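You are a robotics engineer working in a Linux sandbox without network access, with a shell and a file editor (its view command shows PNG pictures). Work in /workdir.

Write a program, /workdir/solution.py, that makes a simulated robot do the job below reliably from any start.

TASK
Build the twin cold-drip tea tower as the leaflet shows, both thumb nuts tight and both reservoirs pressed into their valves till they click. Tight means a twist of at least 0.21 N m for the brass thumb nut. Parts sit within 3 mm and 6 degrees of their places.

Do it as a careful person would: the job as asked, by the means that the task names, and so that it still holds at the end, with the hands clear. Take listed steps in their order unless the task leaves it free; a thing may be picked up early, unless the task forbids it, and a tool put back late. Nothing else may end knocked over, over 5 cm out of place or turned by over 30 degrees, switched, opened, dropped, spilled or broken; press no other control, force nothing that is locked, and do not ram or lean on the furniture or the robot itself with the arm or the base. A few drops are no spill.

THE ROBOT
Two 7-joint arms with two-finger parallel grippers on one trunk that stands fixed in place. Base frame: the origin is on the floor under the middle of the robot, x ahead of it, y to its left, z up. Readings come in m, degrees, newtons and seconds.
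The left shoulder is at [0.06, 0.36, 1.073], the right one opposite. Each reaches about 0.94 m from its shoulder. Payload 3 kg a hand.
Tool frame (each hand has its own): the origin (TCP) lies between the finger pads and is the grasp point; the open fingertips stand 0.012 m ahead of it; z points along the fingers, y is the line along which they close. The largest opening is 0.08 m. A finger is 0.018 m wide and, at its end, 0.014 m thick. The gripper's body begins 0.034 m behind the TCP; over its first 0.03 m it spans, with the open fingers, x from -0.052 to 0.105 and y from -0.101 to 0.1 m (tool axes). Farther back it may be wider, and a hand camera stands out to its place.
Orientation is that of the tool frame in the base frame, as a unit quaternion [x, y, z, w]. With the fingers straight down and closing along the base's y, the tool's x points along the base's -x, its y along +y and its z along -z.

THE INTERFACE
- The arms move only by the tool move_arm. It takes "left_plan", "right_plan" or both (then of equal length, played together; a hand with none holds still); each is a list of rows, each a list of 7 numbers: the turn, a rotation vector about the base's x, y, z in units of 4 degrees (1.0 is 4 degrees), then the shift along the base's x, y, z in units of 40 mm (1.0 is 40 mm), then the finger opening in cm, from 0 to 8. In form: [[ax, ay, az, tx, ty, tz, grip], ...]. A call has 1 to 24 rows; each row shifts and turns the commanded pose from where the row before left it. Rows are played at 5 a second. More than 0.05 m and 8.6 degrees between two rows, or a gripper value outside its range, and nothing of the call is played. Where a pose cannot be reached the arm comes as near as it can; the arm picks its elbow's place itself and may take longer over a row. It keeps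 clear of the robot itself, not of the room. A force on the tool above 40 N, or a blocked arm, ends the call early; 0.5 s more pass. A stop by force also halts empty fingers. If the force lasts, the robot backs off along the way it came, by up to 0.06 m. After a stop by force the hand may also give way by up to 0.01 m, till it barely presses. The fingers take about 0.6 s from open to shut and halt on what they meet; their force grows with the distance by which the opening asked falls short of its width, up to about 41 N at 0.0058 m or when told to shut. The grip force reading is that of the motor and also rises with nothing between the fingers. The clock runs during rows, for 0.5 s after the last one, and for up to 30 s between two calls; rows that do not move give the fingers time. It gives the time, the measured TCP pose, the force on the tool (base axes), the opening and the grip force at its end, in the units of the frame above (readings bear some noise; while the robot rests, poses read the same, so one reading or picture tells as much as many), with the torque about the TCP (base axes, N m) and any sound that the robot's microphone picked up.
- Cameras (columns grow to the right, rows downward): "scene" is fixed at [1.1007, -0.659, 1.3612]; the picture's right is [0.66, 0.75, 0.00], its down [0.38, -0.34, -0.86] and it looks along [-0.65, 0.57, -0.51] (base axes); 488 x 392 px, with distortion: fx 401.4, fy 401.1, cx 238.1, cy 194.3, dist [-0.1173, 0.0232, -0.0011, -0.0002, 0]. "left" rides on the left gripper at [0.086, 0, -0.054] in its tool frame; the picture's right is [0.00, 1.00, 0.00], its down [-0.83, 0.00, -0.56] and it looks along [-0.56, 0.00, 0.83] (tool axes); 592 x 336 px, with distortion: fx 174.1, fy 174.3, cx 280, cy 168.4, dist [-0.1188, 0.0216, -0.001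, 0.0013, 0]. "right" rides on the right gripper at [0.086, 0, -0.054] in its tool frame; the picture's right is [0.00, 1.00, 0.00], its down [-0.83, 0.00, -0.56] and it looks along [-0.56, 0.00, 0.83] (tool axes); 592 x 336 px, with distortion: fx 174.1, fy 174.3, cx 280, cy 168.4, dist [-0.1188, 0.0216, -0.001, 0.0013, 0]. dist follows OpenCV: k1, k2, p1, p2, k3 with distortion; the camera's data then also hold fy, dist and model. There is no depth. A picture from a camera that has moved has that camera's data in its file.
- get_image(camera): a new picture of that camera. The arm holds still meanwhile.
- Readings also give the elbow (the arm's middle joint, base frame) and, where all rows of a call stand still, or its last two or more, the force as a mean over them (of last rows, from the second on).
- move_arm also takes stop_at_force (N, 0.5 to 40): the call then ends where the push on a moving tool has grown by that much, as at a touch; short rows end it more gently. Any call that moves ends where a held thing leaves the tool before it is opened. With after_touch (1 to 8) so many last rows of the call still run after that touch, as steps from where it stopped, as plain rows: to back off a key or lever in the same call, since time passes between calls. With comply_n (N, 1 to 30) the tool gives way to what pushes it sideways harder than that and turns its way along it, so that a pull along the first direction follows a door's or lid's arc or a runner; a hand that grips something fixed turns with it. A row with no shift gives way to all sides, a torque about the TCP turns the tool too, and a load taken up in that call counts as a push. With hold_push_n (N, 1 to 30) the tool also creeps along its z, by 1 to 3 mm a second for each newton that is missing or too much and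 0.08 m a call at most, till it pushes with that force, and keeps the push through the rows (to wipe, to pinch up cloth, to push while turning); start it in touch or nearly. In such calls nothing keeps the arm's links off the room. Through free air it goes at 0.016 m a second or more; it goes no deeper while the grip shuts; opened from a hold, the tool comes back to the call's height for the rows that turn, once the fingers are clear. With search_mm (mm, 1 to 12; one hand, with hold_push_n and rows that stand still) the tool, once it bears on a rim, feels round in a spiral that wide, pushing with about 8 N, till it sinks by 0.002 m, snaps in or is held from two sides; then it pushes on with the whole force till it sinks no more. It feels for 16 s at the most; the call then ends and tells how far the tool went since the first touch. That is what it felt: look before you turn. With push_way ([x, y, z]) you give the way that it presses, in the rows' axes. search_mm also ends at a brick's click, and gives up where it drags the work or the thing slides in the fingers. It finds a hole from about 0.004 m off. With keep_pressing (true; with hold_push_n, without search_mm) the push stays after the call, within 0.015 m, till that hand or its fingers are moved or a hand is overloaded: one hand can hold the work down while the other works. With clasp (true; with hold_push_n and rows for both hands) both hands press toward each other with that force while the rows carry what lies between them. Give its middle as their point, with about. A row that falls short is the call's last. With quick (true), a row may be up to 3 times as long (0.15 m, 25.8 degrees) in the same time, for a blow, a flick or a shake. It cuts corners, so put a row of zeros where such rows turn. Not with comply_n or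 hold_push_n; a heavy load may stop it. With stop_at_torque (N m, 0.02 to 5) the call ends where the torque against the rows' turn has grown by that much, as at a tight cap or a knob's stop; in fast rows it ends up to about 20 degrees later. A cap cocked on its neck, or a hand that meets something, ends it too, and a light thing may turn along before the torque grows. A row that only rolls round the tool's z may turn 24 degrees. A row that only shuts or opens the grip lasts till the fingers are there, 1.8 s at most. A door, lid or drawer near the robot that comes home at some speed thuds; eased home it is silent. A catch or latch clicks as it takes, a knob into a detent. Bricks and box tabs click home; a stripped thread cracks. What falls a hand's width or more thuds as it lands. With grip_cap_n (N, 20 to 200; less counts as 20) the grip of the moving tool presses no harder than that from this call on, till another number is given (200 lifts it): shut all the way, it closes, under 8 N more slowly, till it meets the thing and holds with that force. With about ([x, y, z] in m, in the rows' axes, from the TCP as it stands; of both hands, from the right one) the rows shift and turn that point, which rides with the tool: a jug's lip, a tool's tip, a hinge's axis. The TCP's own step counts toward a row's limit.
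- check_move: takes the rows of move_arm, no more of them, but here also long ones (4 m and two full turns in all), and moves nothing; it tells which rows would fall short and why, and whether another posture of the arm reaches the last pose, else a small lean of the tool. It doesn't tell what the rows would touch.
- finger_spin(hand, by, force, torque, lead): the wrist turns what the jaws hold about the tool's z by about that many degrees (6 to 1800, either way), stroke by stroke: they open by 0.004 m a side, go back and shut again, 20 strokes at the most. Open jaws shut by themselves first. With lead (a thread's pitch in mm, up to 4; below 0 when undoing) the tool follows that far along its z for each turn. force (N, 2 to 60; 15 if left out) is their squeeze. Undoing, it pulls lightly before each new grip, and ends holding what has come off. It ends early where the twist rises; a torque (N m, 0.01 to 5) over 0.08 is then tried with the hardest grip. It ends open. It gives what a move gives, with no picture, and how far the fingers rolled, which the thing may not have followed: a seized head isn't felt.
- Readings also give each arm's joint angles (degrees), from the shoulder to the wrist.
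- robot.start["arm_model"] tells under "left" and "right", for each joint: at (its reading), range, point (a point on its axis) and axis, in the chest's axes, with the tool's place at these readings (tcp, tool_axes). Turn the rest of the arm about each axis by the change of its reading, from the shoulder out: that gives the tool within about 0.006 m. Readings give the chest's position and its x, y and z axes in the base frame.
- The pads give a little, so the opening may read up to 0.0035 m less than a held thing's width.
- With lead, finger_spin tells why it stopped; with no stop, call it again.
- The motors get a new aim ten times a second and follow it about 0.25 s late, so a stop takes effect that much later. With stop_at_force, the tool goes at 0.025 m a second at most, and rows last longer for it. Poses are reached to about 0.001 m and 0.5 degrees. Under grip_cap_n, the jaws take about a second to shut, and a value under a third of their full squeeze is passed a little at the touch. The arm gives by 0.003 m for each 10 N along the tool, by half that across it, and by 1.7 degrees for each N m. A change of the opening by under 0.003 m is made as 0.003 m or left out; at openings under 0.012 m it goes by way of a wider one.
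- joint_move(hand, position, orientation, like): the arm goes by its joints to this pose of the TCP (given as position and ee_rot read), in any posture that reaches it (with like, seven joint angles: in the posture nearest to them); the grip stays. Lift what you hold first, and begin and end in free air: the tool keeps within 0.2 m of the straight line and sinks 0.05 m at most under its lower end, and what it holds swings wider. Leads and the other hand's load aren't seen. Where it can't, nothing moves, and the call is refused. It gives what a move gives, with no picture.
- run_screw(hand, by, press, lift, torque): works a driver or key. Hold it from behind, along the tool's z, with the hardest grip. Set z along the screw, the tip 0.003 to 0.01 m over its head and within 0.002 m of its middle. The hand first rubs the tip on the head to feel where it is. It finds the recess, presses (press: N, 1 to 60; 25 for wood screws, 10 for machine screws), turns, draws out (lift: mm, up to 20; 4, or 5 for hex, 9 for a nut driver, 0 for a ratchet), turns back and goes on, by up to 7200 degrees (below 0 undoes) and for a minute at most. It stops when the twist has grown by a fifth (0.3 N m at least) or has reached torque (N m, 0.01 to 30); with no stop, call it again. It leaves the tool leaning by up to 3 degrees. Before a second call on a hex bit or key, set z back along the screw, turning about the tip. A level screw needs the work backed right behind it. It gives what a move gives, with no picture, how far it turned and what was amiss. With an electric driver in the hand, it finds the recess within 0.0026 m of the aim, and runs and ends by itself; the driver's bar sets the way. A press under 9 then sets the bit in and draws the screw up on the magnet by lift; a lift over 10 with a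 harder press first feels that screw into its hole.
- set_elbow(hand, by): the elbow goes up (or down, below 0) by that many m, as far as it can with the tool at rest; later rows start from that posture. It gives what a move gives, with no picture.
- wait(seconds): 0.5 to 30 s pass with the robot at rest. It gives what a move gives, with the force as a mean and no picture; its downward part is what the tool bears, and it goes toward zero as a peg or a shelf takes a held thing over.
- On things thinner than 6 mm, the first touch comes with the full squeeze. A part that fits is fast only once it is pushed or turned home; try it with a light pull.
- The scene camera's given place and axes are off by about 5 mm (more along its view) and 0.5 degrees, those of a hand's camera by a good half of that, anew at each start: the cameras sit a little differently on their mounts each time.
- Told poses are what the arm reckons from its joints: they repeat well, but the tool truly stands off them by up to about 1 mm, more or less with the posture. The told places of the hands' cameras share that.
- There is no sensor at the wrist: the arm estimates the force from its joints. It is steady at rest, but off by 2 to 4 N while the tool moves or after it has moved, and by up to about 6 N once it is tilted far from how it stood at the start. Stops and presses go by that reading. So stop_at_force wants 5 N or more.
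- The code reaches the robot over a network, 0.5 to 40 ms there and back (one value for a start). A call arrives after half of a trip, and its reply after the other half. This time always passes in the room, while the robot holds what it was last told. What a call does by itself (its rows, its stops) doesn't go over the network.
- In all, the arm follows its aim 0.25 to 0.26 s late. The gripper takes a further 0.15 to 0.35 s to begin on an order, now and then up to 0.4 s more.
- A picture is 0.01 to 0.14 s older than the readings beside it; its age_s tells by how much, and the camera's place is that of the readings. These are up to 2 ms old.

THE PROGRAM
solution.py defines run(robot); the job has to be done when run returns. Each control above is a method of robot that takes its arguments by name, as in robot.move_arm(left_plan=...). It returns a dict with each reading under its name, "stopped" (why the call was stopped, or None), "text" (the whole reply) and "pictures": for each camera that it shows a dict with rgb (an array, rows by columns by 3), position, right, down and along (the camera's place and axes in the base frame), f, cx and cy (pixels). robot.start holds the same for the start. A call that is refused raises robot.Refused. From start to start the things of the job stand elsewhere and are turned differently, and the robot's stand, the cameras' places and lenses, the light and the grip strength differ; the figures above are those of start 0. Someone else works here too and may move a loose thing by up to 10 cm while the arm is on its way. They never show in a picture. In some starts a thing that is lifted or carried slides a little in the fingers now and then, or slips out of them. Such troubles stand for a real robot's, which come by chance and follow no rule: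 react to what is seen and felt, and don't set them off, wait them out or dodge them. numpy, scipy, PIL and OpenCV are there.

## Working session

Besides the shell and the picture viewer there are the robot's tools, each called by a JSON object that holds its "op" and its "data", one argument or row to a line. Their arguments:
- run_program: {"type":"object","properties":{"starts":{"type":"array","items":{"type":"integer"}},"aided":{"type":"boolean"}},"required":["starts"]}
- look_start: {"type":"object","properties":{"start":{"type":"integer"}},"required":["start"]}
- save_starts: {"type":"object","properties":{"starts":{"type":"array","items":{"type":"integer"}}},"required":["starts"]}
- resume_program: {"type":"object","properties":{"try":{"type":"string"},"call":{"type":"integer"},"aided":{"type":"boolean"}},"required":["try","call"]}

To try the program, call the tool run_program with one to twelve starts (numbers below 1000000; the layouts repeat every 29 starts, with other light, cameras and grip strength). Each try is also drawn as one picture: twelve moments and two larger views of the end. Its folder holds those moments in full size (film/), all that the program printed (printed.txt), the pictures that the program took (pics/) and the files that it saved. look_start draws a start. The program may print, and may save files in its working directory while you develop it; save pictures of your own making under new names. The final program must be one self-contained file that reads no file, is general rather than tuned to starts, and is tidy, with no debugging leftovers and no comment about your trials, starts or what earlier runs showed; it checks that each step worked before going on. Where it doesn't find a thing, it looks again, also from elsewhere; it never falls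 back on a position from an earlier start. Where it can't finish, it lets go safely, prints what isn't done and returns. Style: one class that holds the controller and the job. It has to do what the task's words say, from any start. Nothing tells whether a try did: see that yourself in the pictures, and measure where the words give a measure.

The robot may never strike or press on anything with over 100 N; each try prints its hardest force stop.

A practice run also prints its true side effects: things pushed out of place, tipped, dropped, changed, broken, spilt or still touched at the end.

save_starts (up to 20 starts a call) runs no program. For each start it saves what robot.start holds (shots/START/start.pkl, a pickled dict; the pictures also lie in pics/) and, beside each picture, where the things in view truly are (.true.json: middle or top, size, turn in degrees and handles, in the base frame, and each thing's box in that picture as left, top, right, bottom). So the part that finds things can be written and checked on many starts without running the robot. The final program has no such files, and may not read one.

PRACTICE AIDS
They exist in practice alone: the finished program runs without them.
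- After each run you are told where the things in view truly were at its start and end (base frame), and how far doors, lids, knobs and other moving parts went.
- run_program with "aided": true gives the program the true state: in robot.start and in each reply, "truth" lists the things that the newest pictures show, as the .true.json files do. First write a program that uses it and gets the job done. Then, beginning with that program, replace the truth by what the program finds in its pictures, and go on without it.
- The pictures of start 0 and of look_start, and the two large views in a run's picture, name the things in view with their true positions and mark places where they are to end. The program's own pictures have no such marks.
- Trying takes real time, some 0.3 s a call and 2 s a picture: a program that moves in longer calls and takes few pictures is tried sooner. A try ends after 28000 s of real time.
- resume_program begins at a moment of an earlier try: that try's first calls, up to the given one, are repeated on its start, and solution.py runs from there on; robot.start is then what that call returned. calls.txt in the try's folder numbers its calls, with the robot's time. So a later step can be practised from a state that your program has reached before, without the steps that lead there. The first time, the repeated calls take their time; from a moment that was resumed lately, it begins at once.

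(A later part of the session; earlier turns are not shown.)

{"op": "run_program", "data": {
  "starts": [0,1,2,3,4,5,6,7,8,9,10,11]
}}

```text
start 0: the program ran to its end; ended at 20 s after 24 calls; force stops 0; side effects: none; picture: runs/009_start0/film.png
truly, at the start (base frame, m): tower base middle [0.512, -0.06, 0.865], turned 2.0 degrees; tower shelf middle [0.553, 0.146, 0.759], turned -1.0 degrees; glass beaker middle [0.308, -0.19, 0.773], turned 11.0 degrees; amber brew glass middle [0.53, 0.05, 0.791], turned 2.0 degrees; white filter middle [0.386, -0.223, 0.772], turned -7.0 degrees; brass spacer middle [0.689, -0.034, 0.786], turned 0.0 degrees; black drip valve middle [0.44, 0.048, 0.77], turned 2.0 degrees; wooden lid middle [0.333, 0.064, 0.754], turned -79.0 degrees; tower shelf middle [0.555, 0.232, 0.759], turned -1.0 degrees; glass beaker middle [0.673, -0.205, 0.773], turned -126.0 degrees; amber brew glass middle [0.623, 0.05, 0.791], turned -3.0 degrees; white filter middle [0.836, -0.026, 0.772], turned 119.0 degrees; brass spacer middle [0.783, -0.106, 0.786], turned -17.0 degrees; black drip valve middle [0.713, 0.046, 0.77], turned -3.0 degrees; wooden lid middle [0.371, 0.205, 0.754], turned -9.0 degrees; brass thumb nut middle [0.475, -0.206, 0.748], turned 32.0 degrees
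truly, at the end (base frame, m): tower base middle [0.512, -0.06, 0.865], turned 2.0 degrees; tower shelf middle [0.553, 0.146, 0.759], turned -1.0 degrees; glass beaker middle [0.308, -0.19, 0.773], turned 11.0 degrees; amber brew glass middle [0.53, 0.05, 0.791], turned 2.0 degrees; white filter middle [0.386, -0.223, 0.772], turned -7.0 degrees; brass spacer middle [0.689, -0.034, 0.786], turned 0.0 degrees; black drip valve middle [0.44, 0.048, 0.77], turned 2.0 degrees; wooden lid middle [0.333, 0.064, 0.754], turned -79.0 degrees; tower shelf middle [0.555, 0.232, 0.759], turned -1.0 degrees; glass beaker middle [0.673, -0.205, 0.773], turned -126.0 degrees; amber brew glass middle [0.623, 0.05, 0.791], turned -3.0 degrees; white filter middle [0.836, -0.026, 0.772], turned 119.0 degrees; brass spacer middle [0.783, -0.106, 0.786], turned -17.0 degrees; black drip valve middle [0.713, 0.046, 0.77], turned -3.0 degrees; wooden lid middle [0.371, 0.205, 0.754], turned -9.0 degrees; brass thumb nut middle [0.475, -0.206, 0.748], turned 32.0 degrees
 t 19.7 p [0.6009, 0.2, 1.2493] rv [ -60.1  -21.8 -128.9] F [0.1, 4.3, 3.1] M [-0.17, 0.11, 0.18] w 0.0799 gf 0.0 stop None

start 1: the program ran to its end; ended at 8 s after 13 calls; force stops 0; side effects: none; picture: runs/009_start1/film.png
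truly, at the start (base frame, m): tower base middle [0.51, -0.066, 0.865], turned 0.0 degrees; tower shelf middle [0.616, 0.166, 0.759], turned 3.0 degrees; glass beaker middle [0.277, -0.182, 0.773], turned 136.0 degrees; amber brew glass middle [0.528, 0.049, 0.791], turned 6.0 degrees; white filter middle [0.372, -0.201, 0.772], turned 100.0 degrees; brass spacer middle [0.696, -0.014, 0.786], turned 15.0 degrees; black drip valve middle [0.439, 0.04, 0.77], turned 6.0 degrees; wooden lid middle [0.3, 0.014, 0.754], turned 166.0 degrees; tower shelf middle [0.612, 0.252, 0.759], turned 3.0 degrees; glass beaker middle [0.762, -0.239, 0.773], turned 22.0 degrees; amber brew glass middle [0.638, 0.045, 0.791], turned 4.0 degrees; white filter middle [0.627, -0.2, 0.772], turned 113.0 degrees; brass spacer middle [0.771, -0.034, 0.786], turned 36.0 degrees; black drip valve middle [0.728, 0.051, 0.77], turned 4.0 degrees; wooden lid middle [0.301, 0.123, 0.754], turned -43.0 degrees; brass thumb nut middle [0.451, -0.152, 0.748], turned 2.0 degrees
truly, at the end (base frame, m): tower base middle [0.51, -0.066, 0.865], turned 0.0 degrees; tower shelf middle [0.616, 0.166, 0.759], turned 3.0 degrees; glass beaker middle [0.277, -0.182, 0.773], turned 136.0 degrees; amber brew glass middle [0.528, 0.049, 0.791], turned 6.0 degrees; white filter middle [0.372, -0.201, 0.772], turned 100.0 degrees; brass spacer middle [0.696, -0.014, 0.786], turned 15.0 degrees; black drip valve middle [0.439, 0.04, 0.77], turned 6.0 degrees; wooden lid middle [0.3, 0.014, 0.754], turned 166.0 degrees; tower shelf middle [0.612, 0.252, 0.759], turned 3.0 degrees; glass beaker middle [0.762, -0.239, 0.773], turned 22.0 degrees; amber brew glass middle [0.638, 0.045, 0.791], turned 4.0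 degrees; white filter middle [0.627, -0.2, 0.772], turned 113.0 degrees; brass spacer middle [0.771, -0.034, 0.786], turned 36.0 degrees; black drip valve middle [0.728, 0.051, 0.77], turned 4.0 degrees; brass thumb nut middle [0.451, -0.152, 0.748], turned 2.0 degrees; blue reservoir middle [0.322, -0.096, 0.782], turned -2.0 degrees

start 2: the program ran to its end; ended at 8 s after 13 calls; force stops 0; side effects: none; picture: runs/009_start2/film.png
truly, at the start (base frame, m): tower base middle [0.515, -0.061, 0.865], turned 1.0 degrees; tower shelf middle [0.55, 0.163, 0.759], turned 0.0 degrees; glass beaker middle [0.379, -0.214, 0.773], turned 92.0 degrees; amber brew glass middle [0.526, 0.057, 0.791], turned 2.0 degrees; white filter middle [0.476, -0.195, 0.772], turned -133.0 degrees; brass spacer middle [0.705, -0.02, 0.786], turned -4.0 degrees; black drip valve middle [0.436, 0.055, 0.77], turned 2.0 degrees; wooden lid middle [0.347, 0.087, 0.754], turned 24.0 degrees; tower shelf middle [0.549, 0.249, 0.759], turned 0.0 degrees; glass beaker middle [0.605, -0.256, 0.773], turned -68.0 degrees; amber brew glass middle [0.603, 0.052, 0.791], turned -4.0 degrees; white filter middle [0.813, -0.105, 0.772], turned 72.0 degrees; brass spacer middle [0.764, -0.017, 0.786], turned 13.0 degrees; black drip valve middle [0.693, 0.046, 0.77], turned -4.0 degrees; wooden lid middle [0.306, 0.196, 0.754], turned -125.0 degrees; brass thumb nut middle [0.637, -0.167, 0.748], turned -15.0 degrees
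truly, at the end (base frame, m): tower base middle [0.515, -0.061, 0.865], turned 1.0 degrees; tower shelf middle [0.55, 0.163, 0.759], turned 0.0 degrees; glass beaker middle [0.379, -0.214, 0.773], turned 92.0 degrees; amber brew glass middle [0.526, 0.057, 0.791], turned 2.0 degrees; white filter middle [0.476, -0.195, 0.772], turned -133.0 degrees; brass spacer middle [0.705, -0.02, 0.786], turned -4.0 degrees; tower shelf middle [0.549, 0.249, 0.759], turned 0.0 degrees; glass beaker middle [0.605, -0.256, 0.773], turned -68.0 degrees; amber brew glass middle [0.603, 0.052, 0.791], turned -4.0 degrees; white filter middle [0.813, -0.105, 0.772], turned 72.0 degrees; brass spacer middle [0.764, -0.017, 0.786], turned 13.0 degrees; black drip valve middle [0.693, 0.046, 0.77], turned -4.0 degrees; wooden lid middle [0.306, 0.196, 0.754], turned -125.0 degrees; brass thumb nut middle [0.637, -0.167, 0.748], turned -15.0 degrees; brass thumb nut middle [0.857, -0.199, 0.748], turned -55.0 degrees; blue reservoir middle [0.703, -0.085, 0.782], turned 4.0 degrees

start 3: the program ran to its end; ended at 8 s after 13 calls; force stops 0; side effects: none; picture: runs/009_start3/film.png
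truly, at the start (base frame, m): tower base middle [0.604, -0.081, 0.865], turned 175.0 degrees; tower shelf middle [0.674, 0.181, 0.759], turned 2.0 degrees; glass beaker middle [0.392, -0.177, 0.773], turned -53.0 degrees; amber brew glass middle [0.602, 0.044, 0.791], turned -5.0 degrees; white filter middle [0.563, -0.19, 0.772], turned 10.0 degrees; brass spacer middle [0.8, -0.027, 0.786], turned 10.0 degrees; black drip valve middle [0.512, 0.052, 0.77], turned -5.0 degrees; wooden lid middle [0.389, 0.029, 0.754], turned -67.0 degrees; tower shelf middle [0.672, 0.267, 0.759], turned 2.0 degrees; glass beaker middle [0.875, 0.062, 0.773], turned -168.0 degrees; amber brew glass middle [0.698, 0.035, 0.791], turned 7.0 degrees; white filter middle [0.708, -0.223, 0.772], turned 46.0 degrees; brass spacer middle [0.884, -0.016, 0.786], turned -37.0 degrees; black drip valve middle [0.787, 0.046, 0.77], turned 7.0 degrees; wooden lid middle [0.485, 0.168, 0.754], turned 79.0 degrees; brass thumb nut middle [0.884, -0.154, 0.748], turned -67.0 degrees
truly, at the end (base frame, m): tower base middle [0.604, -0.081, 0.865], turned 175.0 degrees; tower shelf middle [0.674, 0.181, 0.759], turned 2.0 degrees; glass beaker middle [0.392, -0.177, 0.773], turned -53.0 degrees; amber brew glass middle [0.602, 0.044, 0.791], turned -5.0 degrees; white filter middle [0.563, -0.19, 0.772], turned 10.0 degrees; brass spacer middle [0.8, -0.027, 0.786], turned 10.0 degrees; black drip valve middle [0.512, 0.052, 0.77], turned -5.0 degrees; wooden lid middle [0.389, 0.029, 0.754], turned -67.0 degrees; tower shelf middle [0.672, 0.267, 0.759], turned 2.0 degrees; glass beaker middle [0.875, 0.062, 0.773], turned -168.0 degrees; amber brew glass middle [0.698, 0.035, 0.791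], turned 7.0 degrees; white filter middle [0.708, -0.223, 0.772], turned 46.0 degrees; brass spacer middle [0.884, -0.016, 0.786], turned -37.0 degrees; black drip valve middle [0.787, 0.046, 0.77], turned 7.0 degrees; wooden lid middle [0.485, 0.168, 0.754], turned 79.0 degrees; brass thumb nut middle [0.884, -0.154, 0.748], turned -67.0 degrees

start 4: the program ran to its end; ended at 8 s after 13 calls; force stops 0; side effects: none; picture: runs/009_start4/film.png
truly, at the start (base frame, m): tower base middle [0.522, -0.059, 0.865], turned 1.0 degrees; tower shelf middle [0.643, 0.174, 0.759], turned -1.0 degrees; glass beaker middle [0.278, -0.213, 0.773], turned -8.0 degrees; amber brew glass middle [0.535, 0.062, 0.791], turned -3.0 degrees; white filter middle [0.454, -0.175, 0.772], turned -173.0 degrees; brass spacer middle [0.702, -0.031, 0.786], turned 16.0 degrees; black drip valve middle [0.445, 0.066, 0.77], turned -3.0 degrees; wooden lid middle [0.328, -0.007, 0.754], turned 68.0 degrees; tower shelf middle [0.645, 0.26, 0.759], turned -1.0 degrees; glass beaker middle [0.8, -0.181, 0.773], turned 92.0 degrees; amber brew glass middle [0.619, 0.057, 0.791], turned -4.0 degrees; white filter middle [0.668, -0.199, 0.772], turned 109.0 degrees; brass spacer middle [0.764, -0.044, 0.786], turned 14.0 degrees; black drip valve middle [0.709, 0.051, 0.77], turned -4.0 degrees; wooden lid middle [0.325, 0.154, 0.754], turned 112.0 degrees; brass thumb nut middle [0.587, -0.189, 0.748], turned -84.0 degrees
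truly, at the end (base frame, m): tower base middle [0.522, -0.059, 0.865], turned 1.0 degrees; tower shelf middle [0.643, 0.174, 0.759], turned -1.0 degrees; glass beaker middle [0.278, -0.213, 0.773], turned -8.0 degrees; amber brew glass middle [0.535, 0.062, 0.791], turned -3.0 degrees; white filter middle [0.454, -0.175, 0.772], turned -173.0 degrees; brass spacer middle [0.702, -0.031, 0.786], turned 16.0 degrees; black drip valve middle [0.445, 0.066, 0.77], turned -3.0 degrees; tower shelf middle [0.645, 0.26, 0.759], turned -1.0 degrees; glass beaker middle [0.8, -0.181, 0.773], turned 92.0 degrees; amber brew glass middle [0.619, 0.057, 0.791], turned -4.0 degrees; white filter middle [0.668, -0.199, 0.772], turned 109.0 degrees; brass spacer middle [0.764, -0.044, 0.786], turned 14.0 degrees; black drip valve middle [0.709, 0.051, 0.77], turned -4.0 degrees; wooden lid middle [0.325, 0.154, 0.754], turned 112.0 degrees; brass thumb nut middle [0.587, -0.189, 0.748], turned -84.0 degrees; brass thumb nut middle [0.81, -0.107, 0.748], turned -17.0 degrees

start 5: the program ran to its end; ended at 8 s after 13 calls; force stops 0; side effects: none; picture: runs/009_start5/film.png
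truly, at the start (base frame, m): tower base middle [0.555, -0.097, 0.865], turned 11.0 degrees; tower shelf middle [0.659, 0.147, 0.759], turned -7.0 degrees; glass beaker middle [0.331, -0.228, 0.773], turned 124.0 degrees; amber brew glass middle [0.556, 0.039, 0.791], turned 4.0 degrees; white filter middle [0.508, -0.226, 0.772], turned 127.0 degrees; brass spacer middle [0.626, 0.051, 0.786], turned -4.0 degrees; black drip valve middle [0.466, 0.033, 0.77], turned 4.0 degrees; wooden lid middle [0.445, 0.129, 0.754], turned -64.0 degrees; tower shelf middle [0.67, 0.232, 0.759], turned -7.0 degrees; glass beaker middle [0.765, -0.192, 0.773], turned -77.0 degrees; amber brew glass middle [0.695, 0.05, 0.791], turned -1.0 degrees; white filter middle [0.85, -0.132, 0.772], turned 18.0 degrees; brass spacer middle [0.821, -0.033, 0.786], turned 34.0 degrees; black drip valve middle [0.785, 0.048, 0.77], turned -1.0 degrees; wooden lid middle [0.357, 0.022, 0.754], turned 19.0 degrees; brass thumb nut middle [0.681, -0.223, 0.748], turned -49.0 degrees
truly, at the end (base frame, m): tower base middle [0.555, -0.097, 0.865], turned 11.0 degrees; tower shelf middle [0.659, 0.147, 0.759], turned -7.0 degrees; glass beaker middle [0.331, -0.228, 0.773], turned 124.0 degrees; amber brew glass middle [0.556, 0.039, 0.791], turned 4.0 degrees; white filter middle [0.508, -0.226, 0.772], turned 127.0 degrees; brass spacer middle [0.626, 0.051, 0.786], turned -4.0 degrees; black drip valve middle [0.466, 0.033, 0.77], turned 4.0 degrees; wooden lid middle [0.445, 0.129, 0.754], turned -64.0 degrees; tower shelf middle [0.67, 0.232, 0.759], turned -7.0 degrees; glass beaker middle [0.765, -0.192, 0.773], turned -77.0 degrees; amber brew glass middle [0.695, 0.05, 0.791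], turned -1.0 degrees; white filter middle [0.85, -0.132, 0.772], turned 18.0 degrees; brass spacer middle [0.821, -0.033, 0.786], turned 34.0 degrees; black drip valve middle [0.785, 0.048, 0.77], turned -1.0 degrees; wooden lid middle [0.357, 0.022, 0.754], turned 19.0 degrees; brass thumb nut middle [0.681, -0.223, 0.748], turned -49.0 degrees

start 6: the program ran to its end; ended at 7 s after 13 calls; force stops 0; side effects: none; picture: runs/009_start6/film.png
truly, at the start (base frame, m): tower base middle [0.503, -0.07, 0.865], turned 4.0 degrees; tower shelf middle [0.54, 0.165, 0.759], turned 6.0 degrees; glass beaker middle [0.298, -0.214, 0.773], turned 138.0 degrees; amber brew glass middle [0.531, 0.049, 0.791], turned -5.0 degrees; white filter middle [0.409, -0.215, 0.772], turned -10.0 degrees; brass spacer middle [0.679, -0.016, 0.786], turned -4.0 degrees; black drip valve middle [0.441, 0.056, 0.77], turned -5.0 degrees; wooden lid middle [0.286, -0.022, 0.754], turned -112.0 degrees; tower shelf middle [0.531, 0.25, 0.759], turned 6.0 degrees; glass beaker middle [0.839, -0.137, 0.773], turned 151.0 degrees; amber brew glass middle [0.617, 0.054, 0.791], turned 0.0 degrees; white filter middle [0.808, 0.079, 0.772], turned -7.0 degrees; brass spacer middle [0.786, -0.07, 0.786], turned 14.0 degrees; black drip valve middle [0.707, 0.054, 0.77], turned 0.0 degrees; wooden lid middle [0.325, 0.073, 0.754], turned -65.0 degrees; brass thumb nut middle [0.525, -0.218, 0.748], turned -95.0 degrees
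truly, at the end (base frame, m): tower base middle [0.503, -0.07, 0.865], turned 4.0 degrees; tower shelf middle [0.54, 0.165, 0.759], turned 6.0 degrees; glass beaker middle [0.298, -0.214, 0.773], turned 138.0 degrees; amber brew glass middle [0.531, 0.049, 0.791], turned -5.0 degrees; white filter middle [0.409, -0.215, 0.772], turned -10.0 degrees; brass spacer middle [0.679, -0.016, 0.786], turned -4.0 degrees; wooden lid middle [0.286, -0.022, 0.754], turned -112.0 degrees; tower shelf middle [0.531, 0.25, 0.759], turned 6.0 degrees; glass beaker middle [0.839, -0.137, 0.773], turned 151.0 degrees; amber brew glass middle [0.617, 0.054, 0.791], turned 0.0 degrees; white filter middle [0.808, 0.079, 0.772], turned -7.0 degrees; brass spacer middle [0.786, -0.07, 0.786], turned 14.0 degrees; black drip valve middle [0.707, 0.054, 0.77], turned 0.0 degrees; brass thumb nut middle [0.525, -0.218, 0.748], turned -95.0 degrees; blue reservoir middle [0.306, -0.114, 0.782], turned 7.0 degrees; brass thumb nut middle [0.589, -0.169, 0.748], turned -7.0 degrees

start 7: the program ran to its end; ended at 8 s after 13 calls; force stops 0; side effects: none; picture: runs/009_start7/film.png
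truly, at the start (base frame, m): tower base middle [0.518, -0.054, 0.865], turned -3.0 degrees; tower shelf middle [0.848, 0.095, 0.747], turned -113.0 degrees; glass beaker middle [0.316, -0.196, 0.773], turned -139.0 degrees; amber brew glass middle [0.513, 0.057, 0.791], turned -6.0 degrees; white filter middle [0.496, -0.186, 0.772], turned 173.0 degrees; brass spacer middle [0.693, -0.016, 0.786], turned 8.0 degrees; black drip valve middle [0.423, 0.066, 0.77], turned -6.0 degrees; wooden lid middle [0.324, 0.067, 0.754], turned 38.0 degrees; tower shelf middle [0.576, 0.253, 0.759], turned -3.0 degrees; glass beaker middle [0.788, -0.094, 0.773], turned 87.0 degrees; amber brew glass middle [0.615, 0.065, 0.791], turned -4.0 degrees; white filter middle [0.651, -0.206, 0.772], turned -53.0 degrees; brass spacer middle [0.741, -0.023, 0.786], turned -15.0 degrees; black drip valve middle [0.704, 0.058, 0.77], turned -4.0 degrees; wooden lid middle [0.384, 0.189, 0.754], turned 1.0 degrees; brass thumb nut middle [0.804, -0.19, 0.748], turned 30.0 degrees
truly, at the end (base frame, m): tower base middle [0.518, -0.054, 0.865], turned -3.0 degrees; tower shelf middle [0.848, 0.095, 0.747], turned -113.0 degrees; glass beaker middle [0.316, -0.196, 0.773], turned -139.0 degrees; amber brew glass middle [0.513, 0.057, 0.791], turned -6.0 degrees; white filter middle [0.496, -0.186, 0.772], turned 173.0 degrees; brass spacer middle [0.693, -0.016, 0.786], turned 8.0 degrees; black drip valve middle [0.423, 0.066, 0.77], turned -6.0 degrees; wooden lid middle [0.324, 0.067, 0.754], turned 38.0 degrees; tower shelf middle [0.576, 0.253, 0.759], turned -3.0 degrees; glass beaker middle [0.788, -0.094, 0.773], turned 87.0 degrees; amber brew glass middle [0.615, 0.065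, 0.791], turned -4.0 degrees; white filter middle [0.651, -0.206, 0.772], turned -53.0 degrees; brass spacer middle [0.741, -0.023, 0.786], turned -15.0 degrees; black drip valve middle [0.704, 0.058, 0.77], turned -4.0 degrees; wooden lid middle [0.384, 0.189, 0.754], turned 1.0 degrees; brass thumb nut middle [0.804, -0.19, 0.748], turned 30.0 degrees

start 8: the program ran to its end; ended at 8 s after 13 calls; force stops 0; side effects: none; picture: runs/009_start8/film.png
truly, at the start (base frame, m): tower base middle [0.525, -0.081, 0.865], turned 2.0 degrees; tower shelf middle [0.595, 0.154, 0.759], turned 4.0 degrees; glass beaker middle [0.291, -0.224, 0.773], turned -8.0 degrees; amber brew glass middle [0.498, 0.037, 0.791], turned -11.0 degrees; white filter middle [0.362, -0.203, 0.772], turned -4.0 degrees; brass spacer middle [0.707, -0.159, 0.786], turned -28.0 degrees; black drip valve middle [0.409, 0.055, 0.77], turned -11.0 degrees; wooden lid middle [0.296, 0.159, 0.754], turned 15.0 degrees; tower shelf middle [0.59, 0.239, 0.759], turned 4.0 degrees; glass beaker middle [0.623, -0.217, 0.773], turned -160.0 degrees; amber brew glass middle [0.629, 0.059, 0.791], turned -3.0 degrees; white filter middle [0.823, -0.047, 0.772], turned -132.0 degrees; brass spacer middle [0.781, -0.127, 0.786], turned 0.0 degrees; black drip valve middle [0.719, 0.055, 0.77], turned -3.0 degrees; wooden lid middle [0.272, 0.058, 0.754], turned 112.0 degrees; brass thumb nut middle [0.749, -0.21, 0.748], turned -1.0 degrees
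truly, at the end (base frame, m): tower base middle [0.525, -0.081, 0.865], turned 2.0 degrees; tower shelf middle [0.595, 0.154, 0.759], turned 4.0 degrees; glass beaker middle [0.291, -0.224, 0.773], turned -8.0 degrees; amber brew glass middle [0.498, 0.037, 0.791], turned -11.0 degrees; white filter middle [0.362, -0.203, 0.772], turned -4.0 degrees; brass spacer middle [0.707, -0.159, 0.786], turned -28.0 degrees; tower shelf middle [0.59, 0.239, 0.759], turned 4.0 degrees; glass beaker middle [0.623, -0.217, 0.773], turned -160.0 degrees; amber brew glass middle [0.629, 0.059, 0.791], turned -3.0 degrees; white filter middle [0.823, -0.047, 0.772], turned -132.0 degrees; brass spacer middle [0.781, -0.127, 0.786], turned 0.0 degrees; black drip valve middle [0.719, 0.055, 0.77], turned -3.0 degrees; wooden lid middle [0.272, 0.058, 0.754], turned 112.0 degrees; brass thumb nut middle [0.749, -0.21, 0.748], turned -1.0 degrees; blue reservoir middle [0.321, -0.083, 0.782], turned 19.0 degrees; brass thumb nut middle [0.42, -0.203, 0.748], turned -106.0 degrees

start 9: the program ran to its end; ended at 8 s after 13 calls; force stops 0; side effects: none; picture: runs/009_start9/film.png
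truly, at the start (base frame, m): tower base middle [0.513, -0.061, 0.865], turned 1.0 degrees; tower shelf middle [0.65, 0.158, 0.759], turned -7.0 degrees; glass beaker middle [0.292, -0.128, 0.773], turned -2.0 degrees; amber brew glass middle [0.529, 0.043, 0.791], turned 0.0 degrees; white filter middle [0.418, -0.196, 0.772], turned -167.0 degrees; brass spacer middle [0.676, -0.043, 0.786], turned -5.0 degrees; black drip valve middle [0.439, 0.043, 0.77], turned 0.0 degrees; wooden lid middle [0.442, 0.207, 0.754], turned -61.0 degrees; tower shelf middle [0.661, 0.243, 0.759], turned -7.0 degrees; glass beaker middle [0.801, 0.058, 0.773], turned 89.0 degrees; amber brew glass middle [0.612, 0.047, 0.791], turned 4.0 degrees; white filter middle [0.654, -0.209, 0.772], turned -151.0 degrees; brass spacer middle [0.746, -0.044, 0.786], turned 6.0 degrees; black drip valve middle [0.702, 0.053, 0.77], turned 4.0 degrees; wooden lid middle [0.339, 0.213, 0.754], turned -156.0 degrees; brass thumb nut middle [0.541, -0.165, 0.748], turned 12.0 degrees
truly, at the end (base frame, m): tower base middle [0.513, -0.061, 0.865], turned 1.0 degrees; tower shelf middle [0.65, 0.158, 0.759], turned -7.0 degrees; glass beaker middle [0.292, -0.128, 0.773], turned -2.0 degrees; amber brew glass middle [0.529, 0.043, 0.791], turned 0.0 degrees; white filter middle [0.418, -0.196, 0.772], turned -167.0 degrees; brass spacer middle [0.676, -0.043, 0.786], turned -5.0 degrees; black drip valve middle [0.439, 0.043, 0.77], turned 0.0 degrees; wooden lid middle [0.442, 0.207, 0.754], turned -61.0 degrees; tower shelf middle [0.661, 0.243, 0.759], turned -7.0 degrees; glass beaker middle [0.801, 0.058, 0.773], turned 89.0 degrees; amber brew glass middle [0.612, 0.047, 0.791],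 turned 4.0 degrees; white filter middle [0.654, -0.209, 0.772], turned -151.0 degrees; brass spacer middle [0.746, -0.044, 0.786], turned 6.0 degrees; black drip valve middle [0.702, 0.053, 0.77], turned 4.0 degrees; wooden lid middle [0.339, 0.213, 0.754], turned -156.0 degrees; brass thumb nut middle [0.541, -0.165, 0.748], turned 12.0 degrees

start 10: the program ran to its end; ended at 8 s after 13 calls; force stops 0; side effects: none; picture: runs/009_start10/film.png
truly, at the start (base frame, m): tower base middle [0.591, 0.009, 0.865], turned 1.0 degrees; tower shelf middle [0.646, 0.278, 0.759], turned -2.0 degrees; glass beaker middle [0.407, -0.108, 0.773], turned 11.0 degrees; amber brew glass middle [0.597, 0.162, 0.791], turned 15.0 degrees; white filter middle [0.493, -0.088, 0.772], turned 1.0 degrees; brass spacer middle [0.793, 0.069, 0.786], turned -12.0 degrees; black drip valve middle [0.51, 0.139, 0.77], turned 15.0 degrees; wooden lid middle [0.393, 0.134, 0.754], turned 149.0 degrees; tower shelf middle [0.65, 0.364, 0.759], turned -2.0 degrees; glass beaker middle [0.795, -0.11, 0.773], turned 179.0 degrees; amber brew glass middle [0.718, 0.146, 0.791], turned -5.0 degrees; white filter middle [0.9, -0.044, 0.772], turned -158.0 degrees; brass spacer middle [0.886, 0.098, 0.786], turned 33.0 degrees; black drip valve middle [0.808, 0.137, 0.77], turned -5.0 degrees; wooden lid middle [0.406, 0.327, 0.754], turned -3.0 degrees; brass thumb nut middle [0.603, -0.094, 0.748], turned -71.0 degrees
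truly, at the end (base frame, m): tower base middle [0.591, 0.009, 0.865], turned 1.0 degrees; tower shelf middle [0.646, 0.278, 0.759], turned -2.0 degrees; glass beaker middle [0.407, -0.108, 0.773], turned 11.0 degrees; amber brew glass middle [0.597, 0.162, 0.791], turned 15.0 degrees; white filter middle [0.493, -0.088, 0.772], turned 1.0 degrees; brass spacer middle [0.793, 0.069, 0.786], turned -12.0 degrees; black drip valve middle [0.51, 0.139, 0.77], turned 15.0 degrees; wooden lid middle [0.393, 0.134, 0.754], turned 149.0 degrees; tower shelf middle [0.65, 0.364, 0.759], turned -2.0 degrees; glass beaker middle [0.795, -0.11, 0.773], turned 179.0 degrees; amber brew glass middle [0.718, 0.146, 0.791], turned -5.0 degrees; white filter middle [0.9, -0.044, 0.772], turned -158.0 degrees; brass spacer middle [0.886, 0.098, 0.786], turned 33.0 degrees; black drip valve middle [0.808, 0.137, 0.77], turned -5.0 degrees; wooden lid middle [0.406, 0.327, 0.754], turned -3.0 degrees; brass thumb nut middle [0.603, -0.094, 0.748], turned -71.0 degrees

start 11: the program ran to its end; ended at 8 s after 13 calls; force stops 0; side effects: none; picture: runs/009_start11/film.png
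truly, at the start (base frame, m): tower base middle [0.566, -0.056, 0.865], turned -4.0 degrees; tower shelf middle [0.643, 0.164, 0.759], turned -4.0 degrees; glass beaker middle [0.346, -0.214, 0.773], turned 113.0 degrees; amber brew glass middle [0.586, 0.056, 0.791], turned 0.0 degrees; white filter middle [0.433, -0.176, 0.772], turned 75.0 degrees; brass spacer middle [0.749, 0.0, 0.786], turned 12.0 degrees; black drip valve middle [0.496, 0.056, 0.77], turned 0.0 degrees; wooden lid middle [0.389, 0.068, 0.754], turned -63.0 degrees; tower shelf middle [0.649, 0.25, 0.759], turned -4.0 degrees; glass beaker middle [0.804, -0.211, 0.773], turned -106.0 degrees; amber brew glass middle [0.685, 0.063, 0.791], turned 0.0 degrees; white filter middle [0.723, -0.198, 0.772], turned 71.0 degrees; brass spacer middle [0.734, -0.04, 0.786], turned -6.0 degrees; black drip valve middle [0.775, 0.063, 0.77], turned 0.0 degrees; wooden lid middle [0.444, 0.166, 0.754], turned -22.0 degrees; brass thumb nut middle [0.594, -0.168, 0.748], turned 65.0 degrees
truly, at the end (base frame, m): tower base middle [0.566, -0.056, 0.865], turned -4.0 degrees; tower shelf middle [0.643, 0.164, 0.759], turned -4.0 degrees; glass beaker middle [0.346, -0.214, 0.773], turned 113.0 degrees; amber brew glass middle [0.586, 0.056, 0.791], turned 0.0 degrees; white filter middle [0.433, -0.176, 0.772], turned 75.0 degrees; brass spacer middle [0.749, 0.0, 0.786], turned 12.0 degrees; black drip valve middle [0.496, 0.056, 0.77], turned 0.0 degrees; wooden lid middle [0.389, 0.068, 0.754], turned -63.0 degrees; tower shelf middle [0.649, 0.25, 0.759], turned -4.0 degrees; glass beaker middle [0.804, -0.211, 0.773], turned -106.0 degrees; amber brew glass middle [0.685, 0.063, 0.791], turned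 0.0 degrees; white filter middle [0.723, -0.198, 0.772], turned 71.0 degrees; brass spacer middle [0.734, -0.04, 0.786], turned -6.0 degrees; black drip valve middle [0.775, 0.063, 0.77], turned 0.0 degrees; wooden lid middle [0.444, 0.166, 0.754], turned -22.0 degrees; brass thumb nut middle [0.594, -0.168, 0.748], turned 65.0 degrees
```

```bash
cd /workdir; ls; ls runs | head -50; cat lib0.py; cat vw.py; cat truth.py
```

```text
fit0.py
lib0.py
pics
runs
shots
solution.py
start0
t_cal.py
truth.py
v
vw.py
003_start1
004_start0
005_start0
006_start0
007_start29
008_start58
009_start0
009_start1
009_start10
009_start11
009_start2
009_start3
009_start4
009_start5
009_start6
009_start7
009_start8
009_start9
import time, pickle, os
import numpy as np
from scipy.spatial.transform import Rotation as Rot
DOWN=Rot.from_quat([0,1,0,0])
MR=Rot.from_euler('xyz',[-34.24,0,90],degrees=True); MT=np.array([0.0859,0,-0.0543])
def ori(yaw=0,tilt=0,roll=0):
    return Rot.from_euler('z',yaw,degrees=True)*DOWN*Rot.from_euler('y',tilt,degrees=True)*Rot.from_euler('x',roll,degrees=True)
class Dev:
    def __init__(s,robot):
        s.r=robot; s.last=dict(robot.start); s.grip={h:round(robot.start[h+'_grip_width']*100,1) for h in('left','right')}; s.n=0; s.log=[]
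        s.cmd={h:(s.pos(h),s.rot(h)) for h in('left','right')}
    def note(s,res,tag=''):
        s.last=res
        return res
    def pos(s,h): return np.array(s.last[h+'_position'])
    def rot(s,h): return Rot.from_quat(s.last[h+'_ee_rot'])
    def show(s,h,tag=''):
        l=s.last
        print(tag,'t',l['t'],'p',l[h+'_position'],'rv',np.round((s.rot(h)*DOWN.inv()).as_rotvec(degrees=True),1),'F',l[h+'_wrist_force'],'M',l[h+'_moment'],'w',l[h+'_grip_width'],'gf',l[h+'_grasp_force'],'stop',l['stopped'],l.get('sound',''))
    def go(s,h,p=None,R=None,g=None,step=0.04,astep=8,hold=0,**kw):
        p0,R0=s.cmd[h]
        p=p0 if p is None else np.array(p,float); R=R0 if R is None else R
        if g is not None: s.grip[h]=g
        d=p-p0; rv=(R*R0.inv()).as_rotvec(degrees=True)
        n=int(max(1,np.ceil(np.linalg.norm(d)/step),np.ceil(np.linalg.norm(rv)/astep)))
        rows=[list(rv/n/4)+list(d/n/0.04)+[s.grip[h]]]*n+[[0]*6+[s.grip[h]]]*hold
        s.cmd[h]=(p,R)
        for i in range(0,len(rows),24):
            res=s.note(s.r.move_arm(**{h+'_plan':[[float(x) for x in r] for r in rows[i:i+24]]},**kw))
            if res['stopped']:
                print('STOP',res['stopped']); s.cmd[h]=(s.pos(h),s.rot(h)); break
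        return res
    def pic(s,cam,tag=''):
        res=s.r.get_image(camera=cam)
        p=res['pictures'][cam]
        s.log.append(dict(tag=tag,cam=cam,pic=dict(p),cmd={h:(c[0],c[1].as_matrix()) for h,c in s.cmd.items()},state={k:v for k,v in s.last.items() if k not in('pictures',)}))
        return p
    def err(s,h,tag=''):
        p=s.pic(h,tag); R=Rot.from_matrix(np.c_[p['right'],p['down'],p['along']])*MR.inv(); t=p['position']-R.apply(MT)
        print(tag,'cam',np.round((t-s.cmd[h][0])*1000,1),np.round((R*s.cmd[h][1].inv()).as_rotvec(degrees=True),2),'tcp',np.round((s.pos(h)-s.cmd[h][0])*1000,1),np.round((s.rot(h)*s.cmd[h][1].inv()).as_rotvec(degrees=True),2))
    def save(s,name='log.pkl'):
        pickle.dump(s.log,open(name,'wb'))
import pickle, cv2, numpy as np, glob, json, sys
def load(run):
    return pickle.load(open(glob.glob(f'/workdir/runs/{run}*')[0]+'/log.pkl','rb'))
def bgr(p): return np.ascontiguousarray(p['rgb'][:,:,::-1])
def mont(ims,cols,name='/workdir/v/a.png',scale=1):
    ims=[cv2.resize(i,None,fx=scale,fy=scale,interpolation=cv2.INTER_CUBIC) if scale!=1 else i for i in ims]
    H=max(i.shape[0] for i in ims);W=max(i.shape[1] for i in ims)
    ims=[cv2.copyMakeBorder(i,0,H-i.shape[0],0,W-i.shape[1],0) for i in ims]
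    while len(ims)%cols: ims.append(np.zeros_like(ims[0]))
    cv2.imwrite(name,np.vstack([np.hstack(ims[i:i+cols]) for i in range(0,len(ims),cols)]))
def proj(p,X):
    X=np.asarray(X,float); d=X-p['position']
    x=d@p['right'];y=d@p['down'];z=d@p['along']
    x=x/z;y=y/z;k1,k2,p1,p2,k3=p['dist'];r2=x*x+y*y;k=1+k1*r2+k2*r2*r2+k3*r2**3
    xd=x*k+2*p1*x*y+p2*(r2+2*x*x);yd=y*k+p1*(r2+2*y*y)+2*p2*x*y
    return np.stack([p['f']*xd+p['cx'],p['fy']*yd+p['cy']],-1)
def plane(p,o,u,v,ur,vr,res):
    a=np.arange(ur[0],ur[1],res);b=np.arange(vr[1],vr[0],-res)
    X=np.asarray(o)+a[None,:,None]*np.asarray(u)+b[:,None,None]*np.asarray(v)
    uv=proj(p,X).astype(np.float32)
    return cv2.remap(bgr(p),uv[...,0],uv[...,1],cv2.INTER_CUBIC)
def side(p,xy,zr,hw=0.04,res=0.0002,grid=0.01):
    d=np.r_[np.asarray(xy)-p['position'][:2],0];d/=np.linalg.norm(d);u=np.cross(d,[0,0,1])
    im=plane(p,[xy[0],xy[1],0],u,[0,0,1],(-hw,hw),zr,res)
    for z in np.arange(np.ceil(zr[0]/grid)*grid,zr[1],grid):
        y=int(round((zr[1]-z)/res)); cv2.line(im,(0,y),(12,y),(0,255,0),1); cv2.putText(im,f'{z*1000:.0f}',(14,y+4),0,0.4,(0,255,0),1)
    for a in np.arange(-hw,hw,grid):
        x=int(round((a+hw)/res)); cv2.line(im,(x,0),(x,10),(0,255,0),1)
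    return im
def og(p,z,xr,yr,res=0.0005):
    im=plane(p,[0,0,z],[1,0,0],[0,1,0],xr,yr,res)
    for x in np.arange(np.ceil(xr[0]/.02)*.02,xr[1],.02):
        c=int(round((x-xr[0])/res)); cv2.line(im,(c,0),(c,8),(0,255,0)); cv2.putText(im,f'{x*1000:.0f}',(c-10,20),0,0.35,(0,255,0))
    for y in np.arange(np.ceil(yr[0]/.02)*.02,yr[1],.02):
        c=int(round((yr[1]-y)/res)); cv2.line(im,(0,c),(8,c),(0,255,0)); cv2.putText(im,f'{y*1000:.0f}',(10,c+4),0,0.35,(0,255,0))
    return im
def hs(ims):
    H=max(i.shape[0] for i in ims); return np.hstack([cv2.copyMakeBorder(i,0,H-i.shape[0],0,2,0) for i in ims])
def vs(ims):
    W=max(i.shape[1] for i in ims); return np.vstack([cv2.copyMakeBorder(i,0,2,0,W-i.shape[1],0) for i in ims])
import json
def truth(s):
    T={}
    for c in ['scene','left','right']:
        for t in json.load(open(f'/workdir/shots/{s}/pics/000_{c}.true.json'))['things']:
            T[(t['name'],tuple(t['centre']))]=t
    return list(T.values())
```

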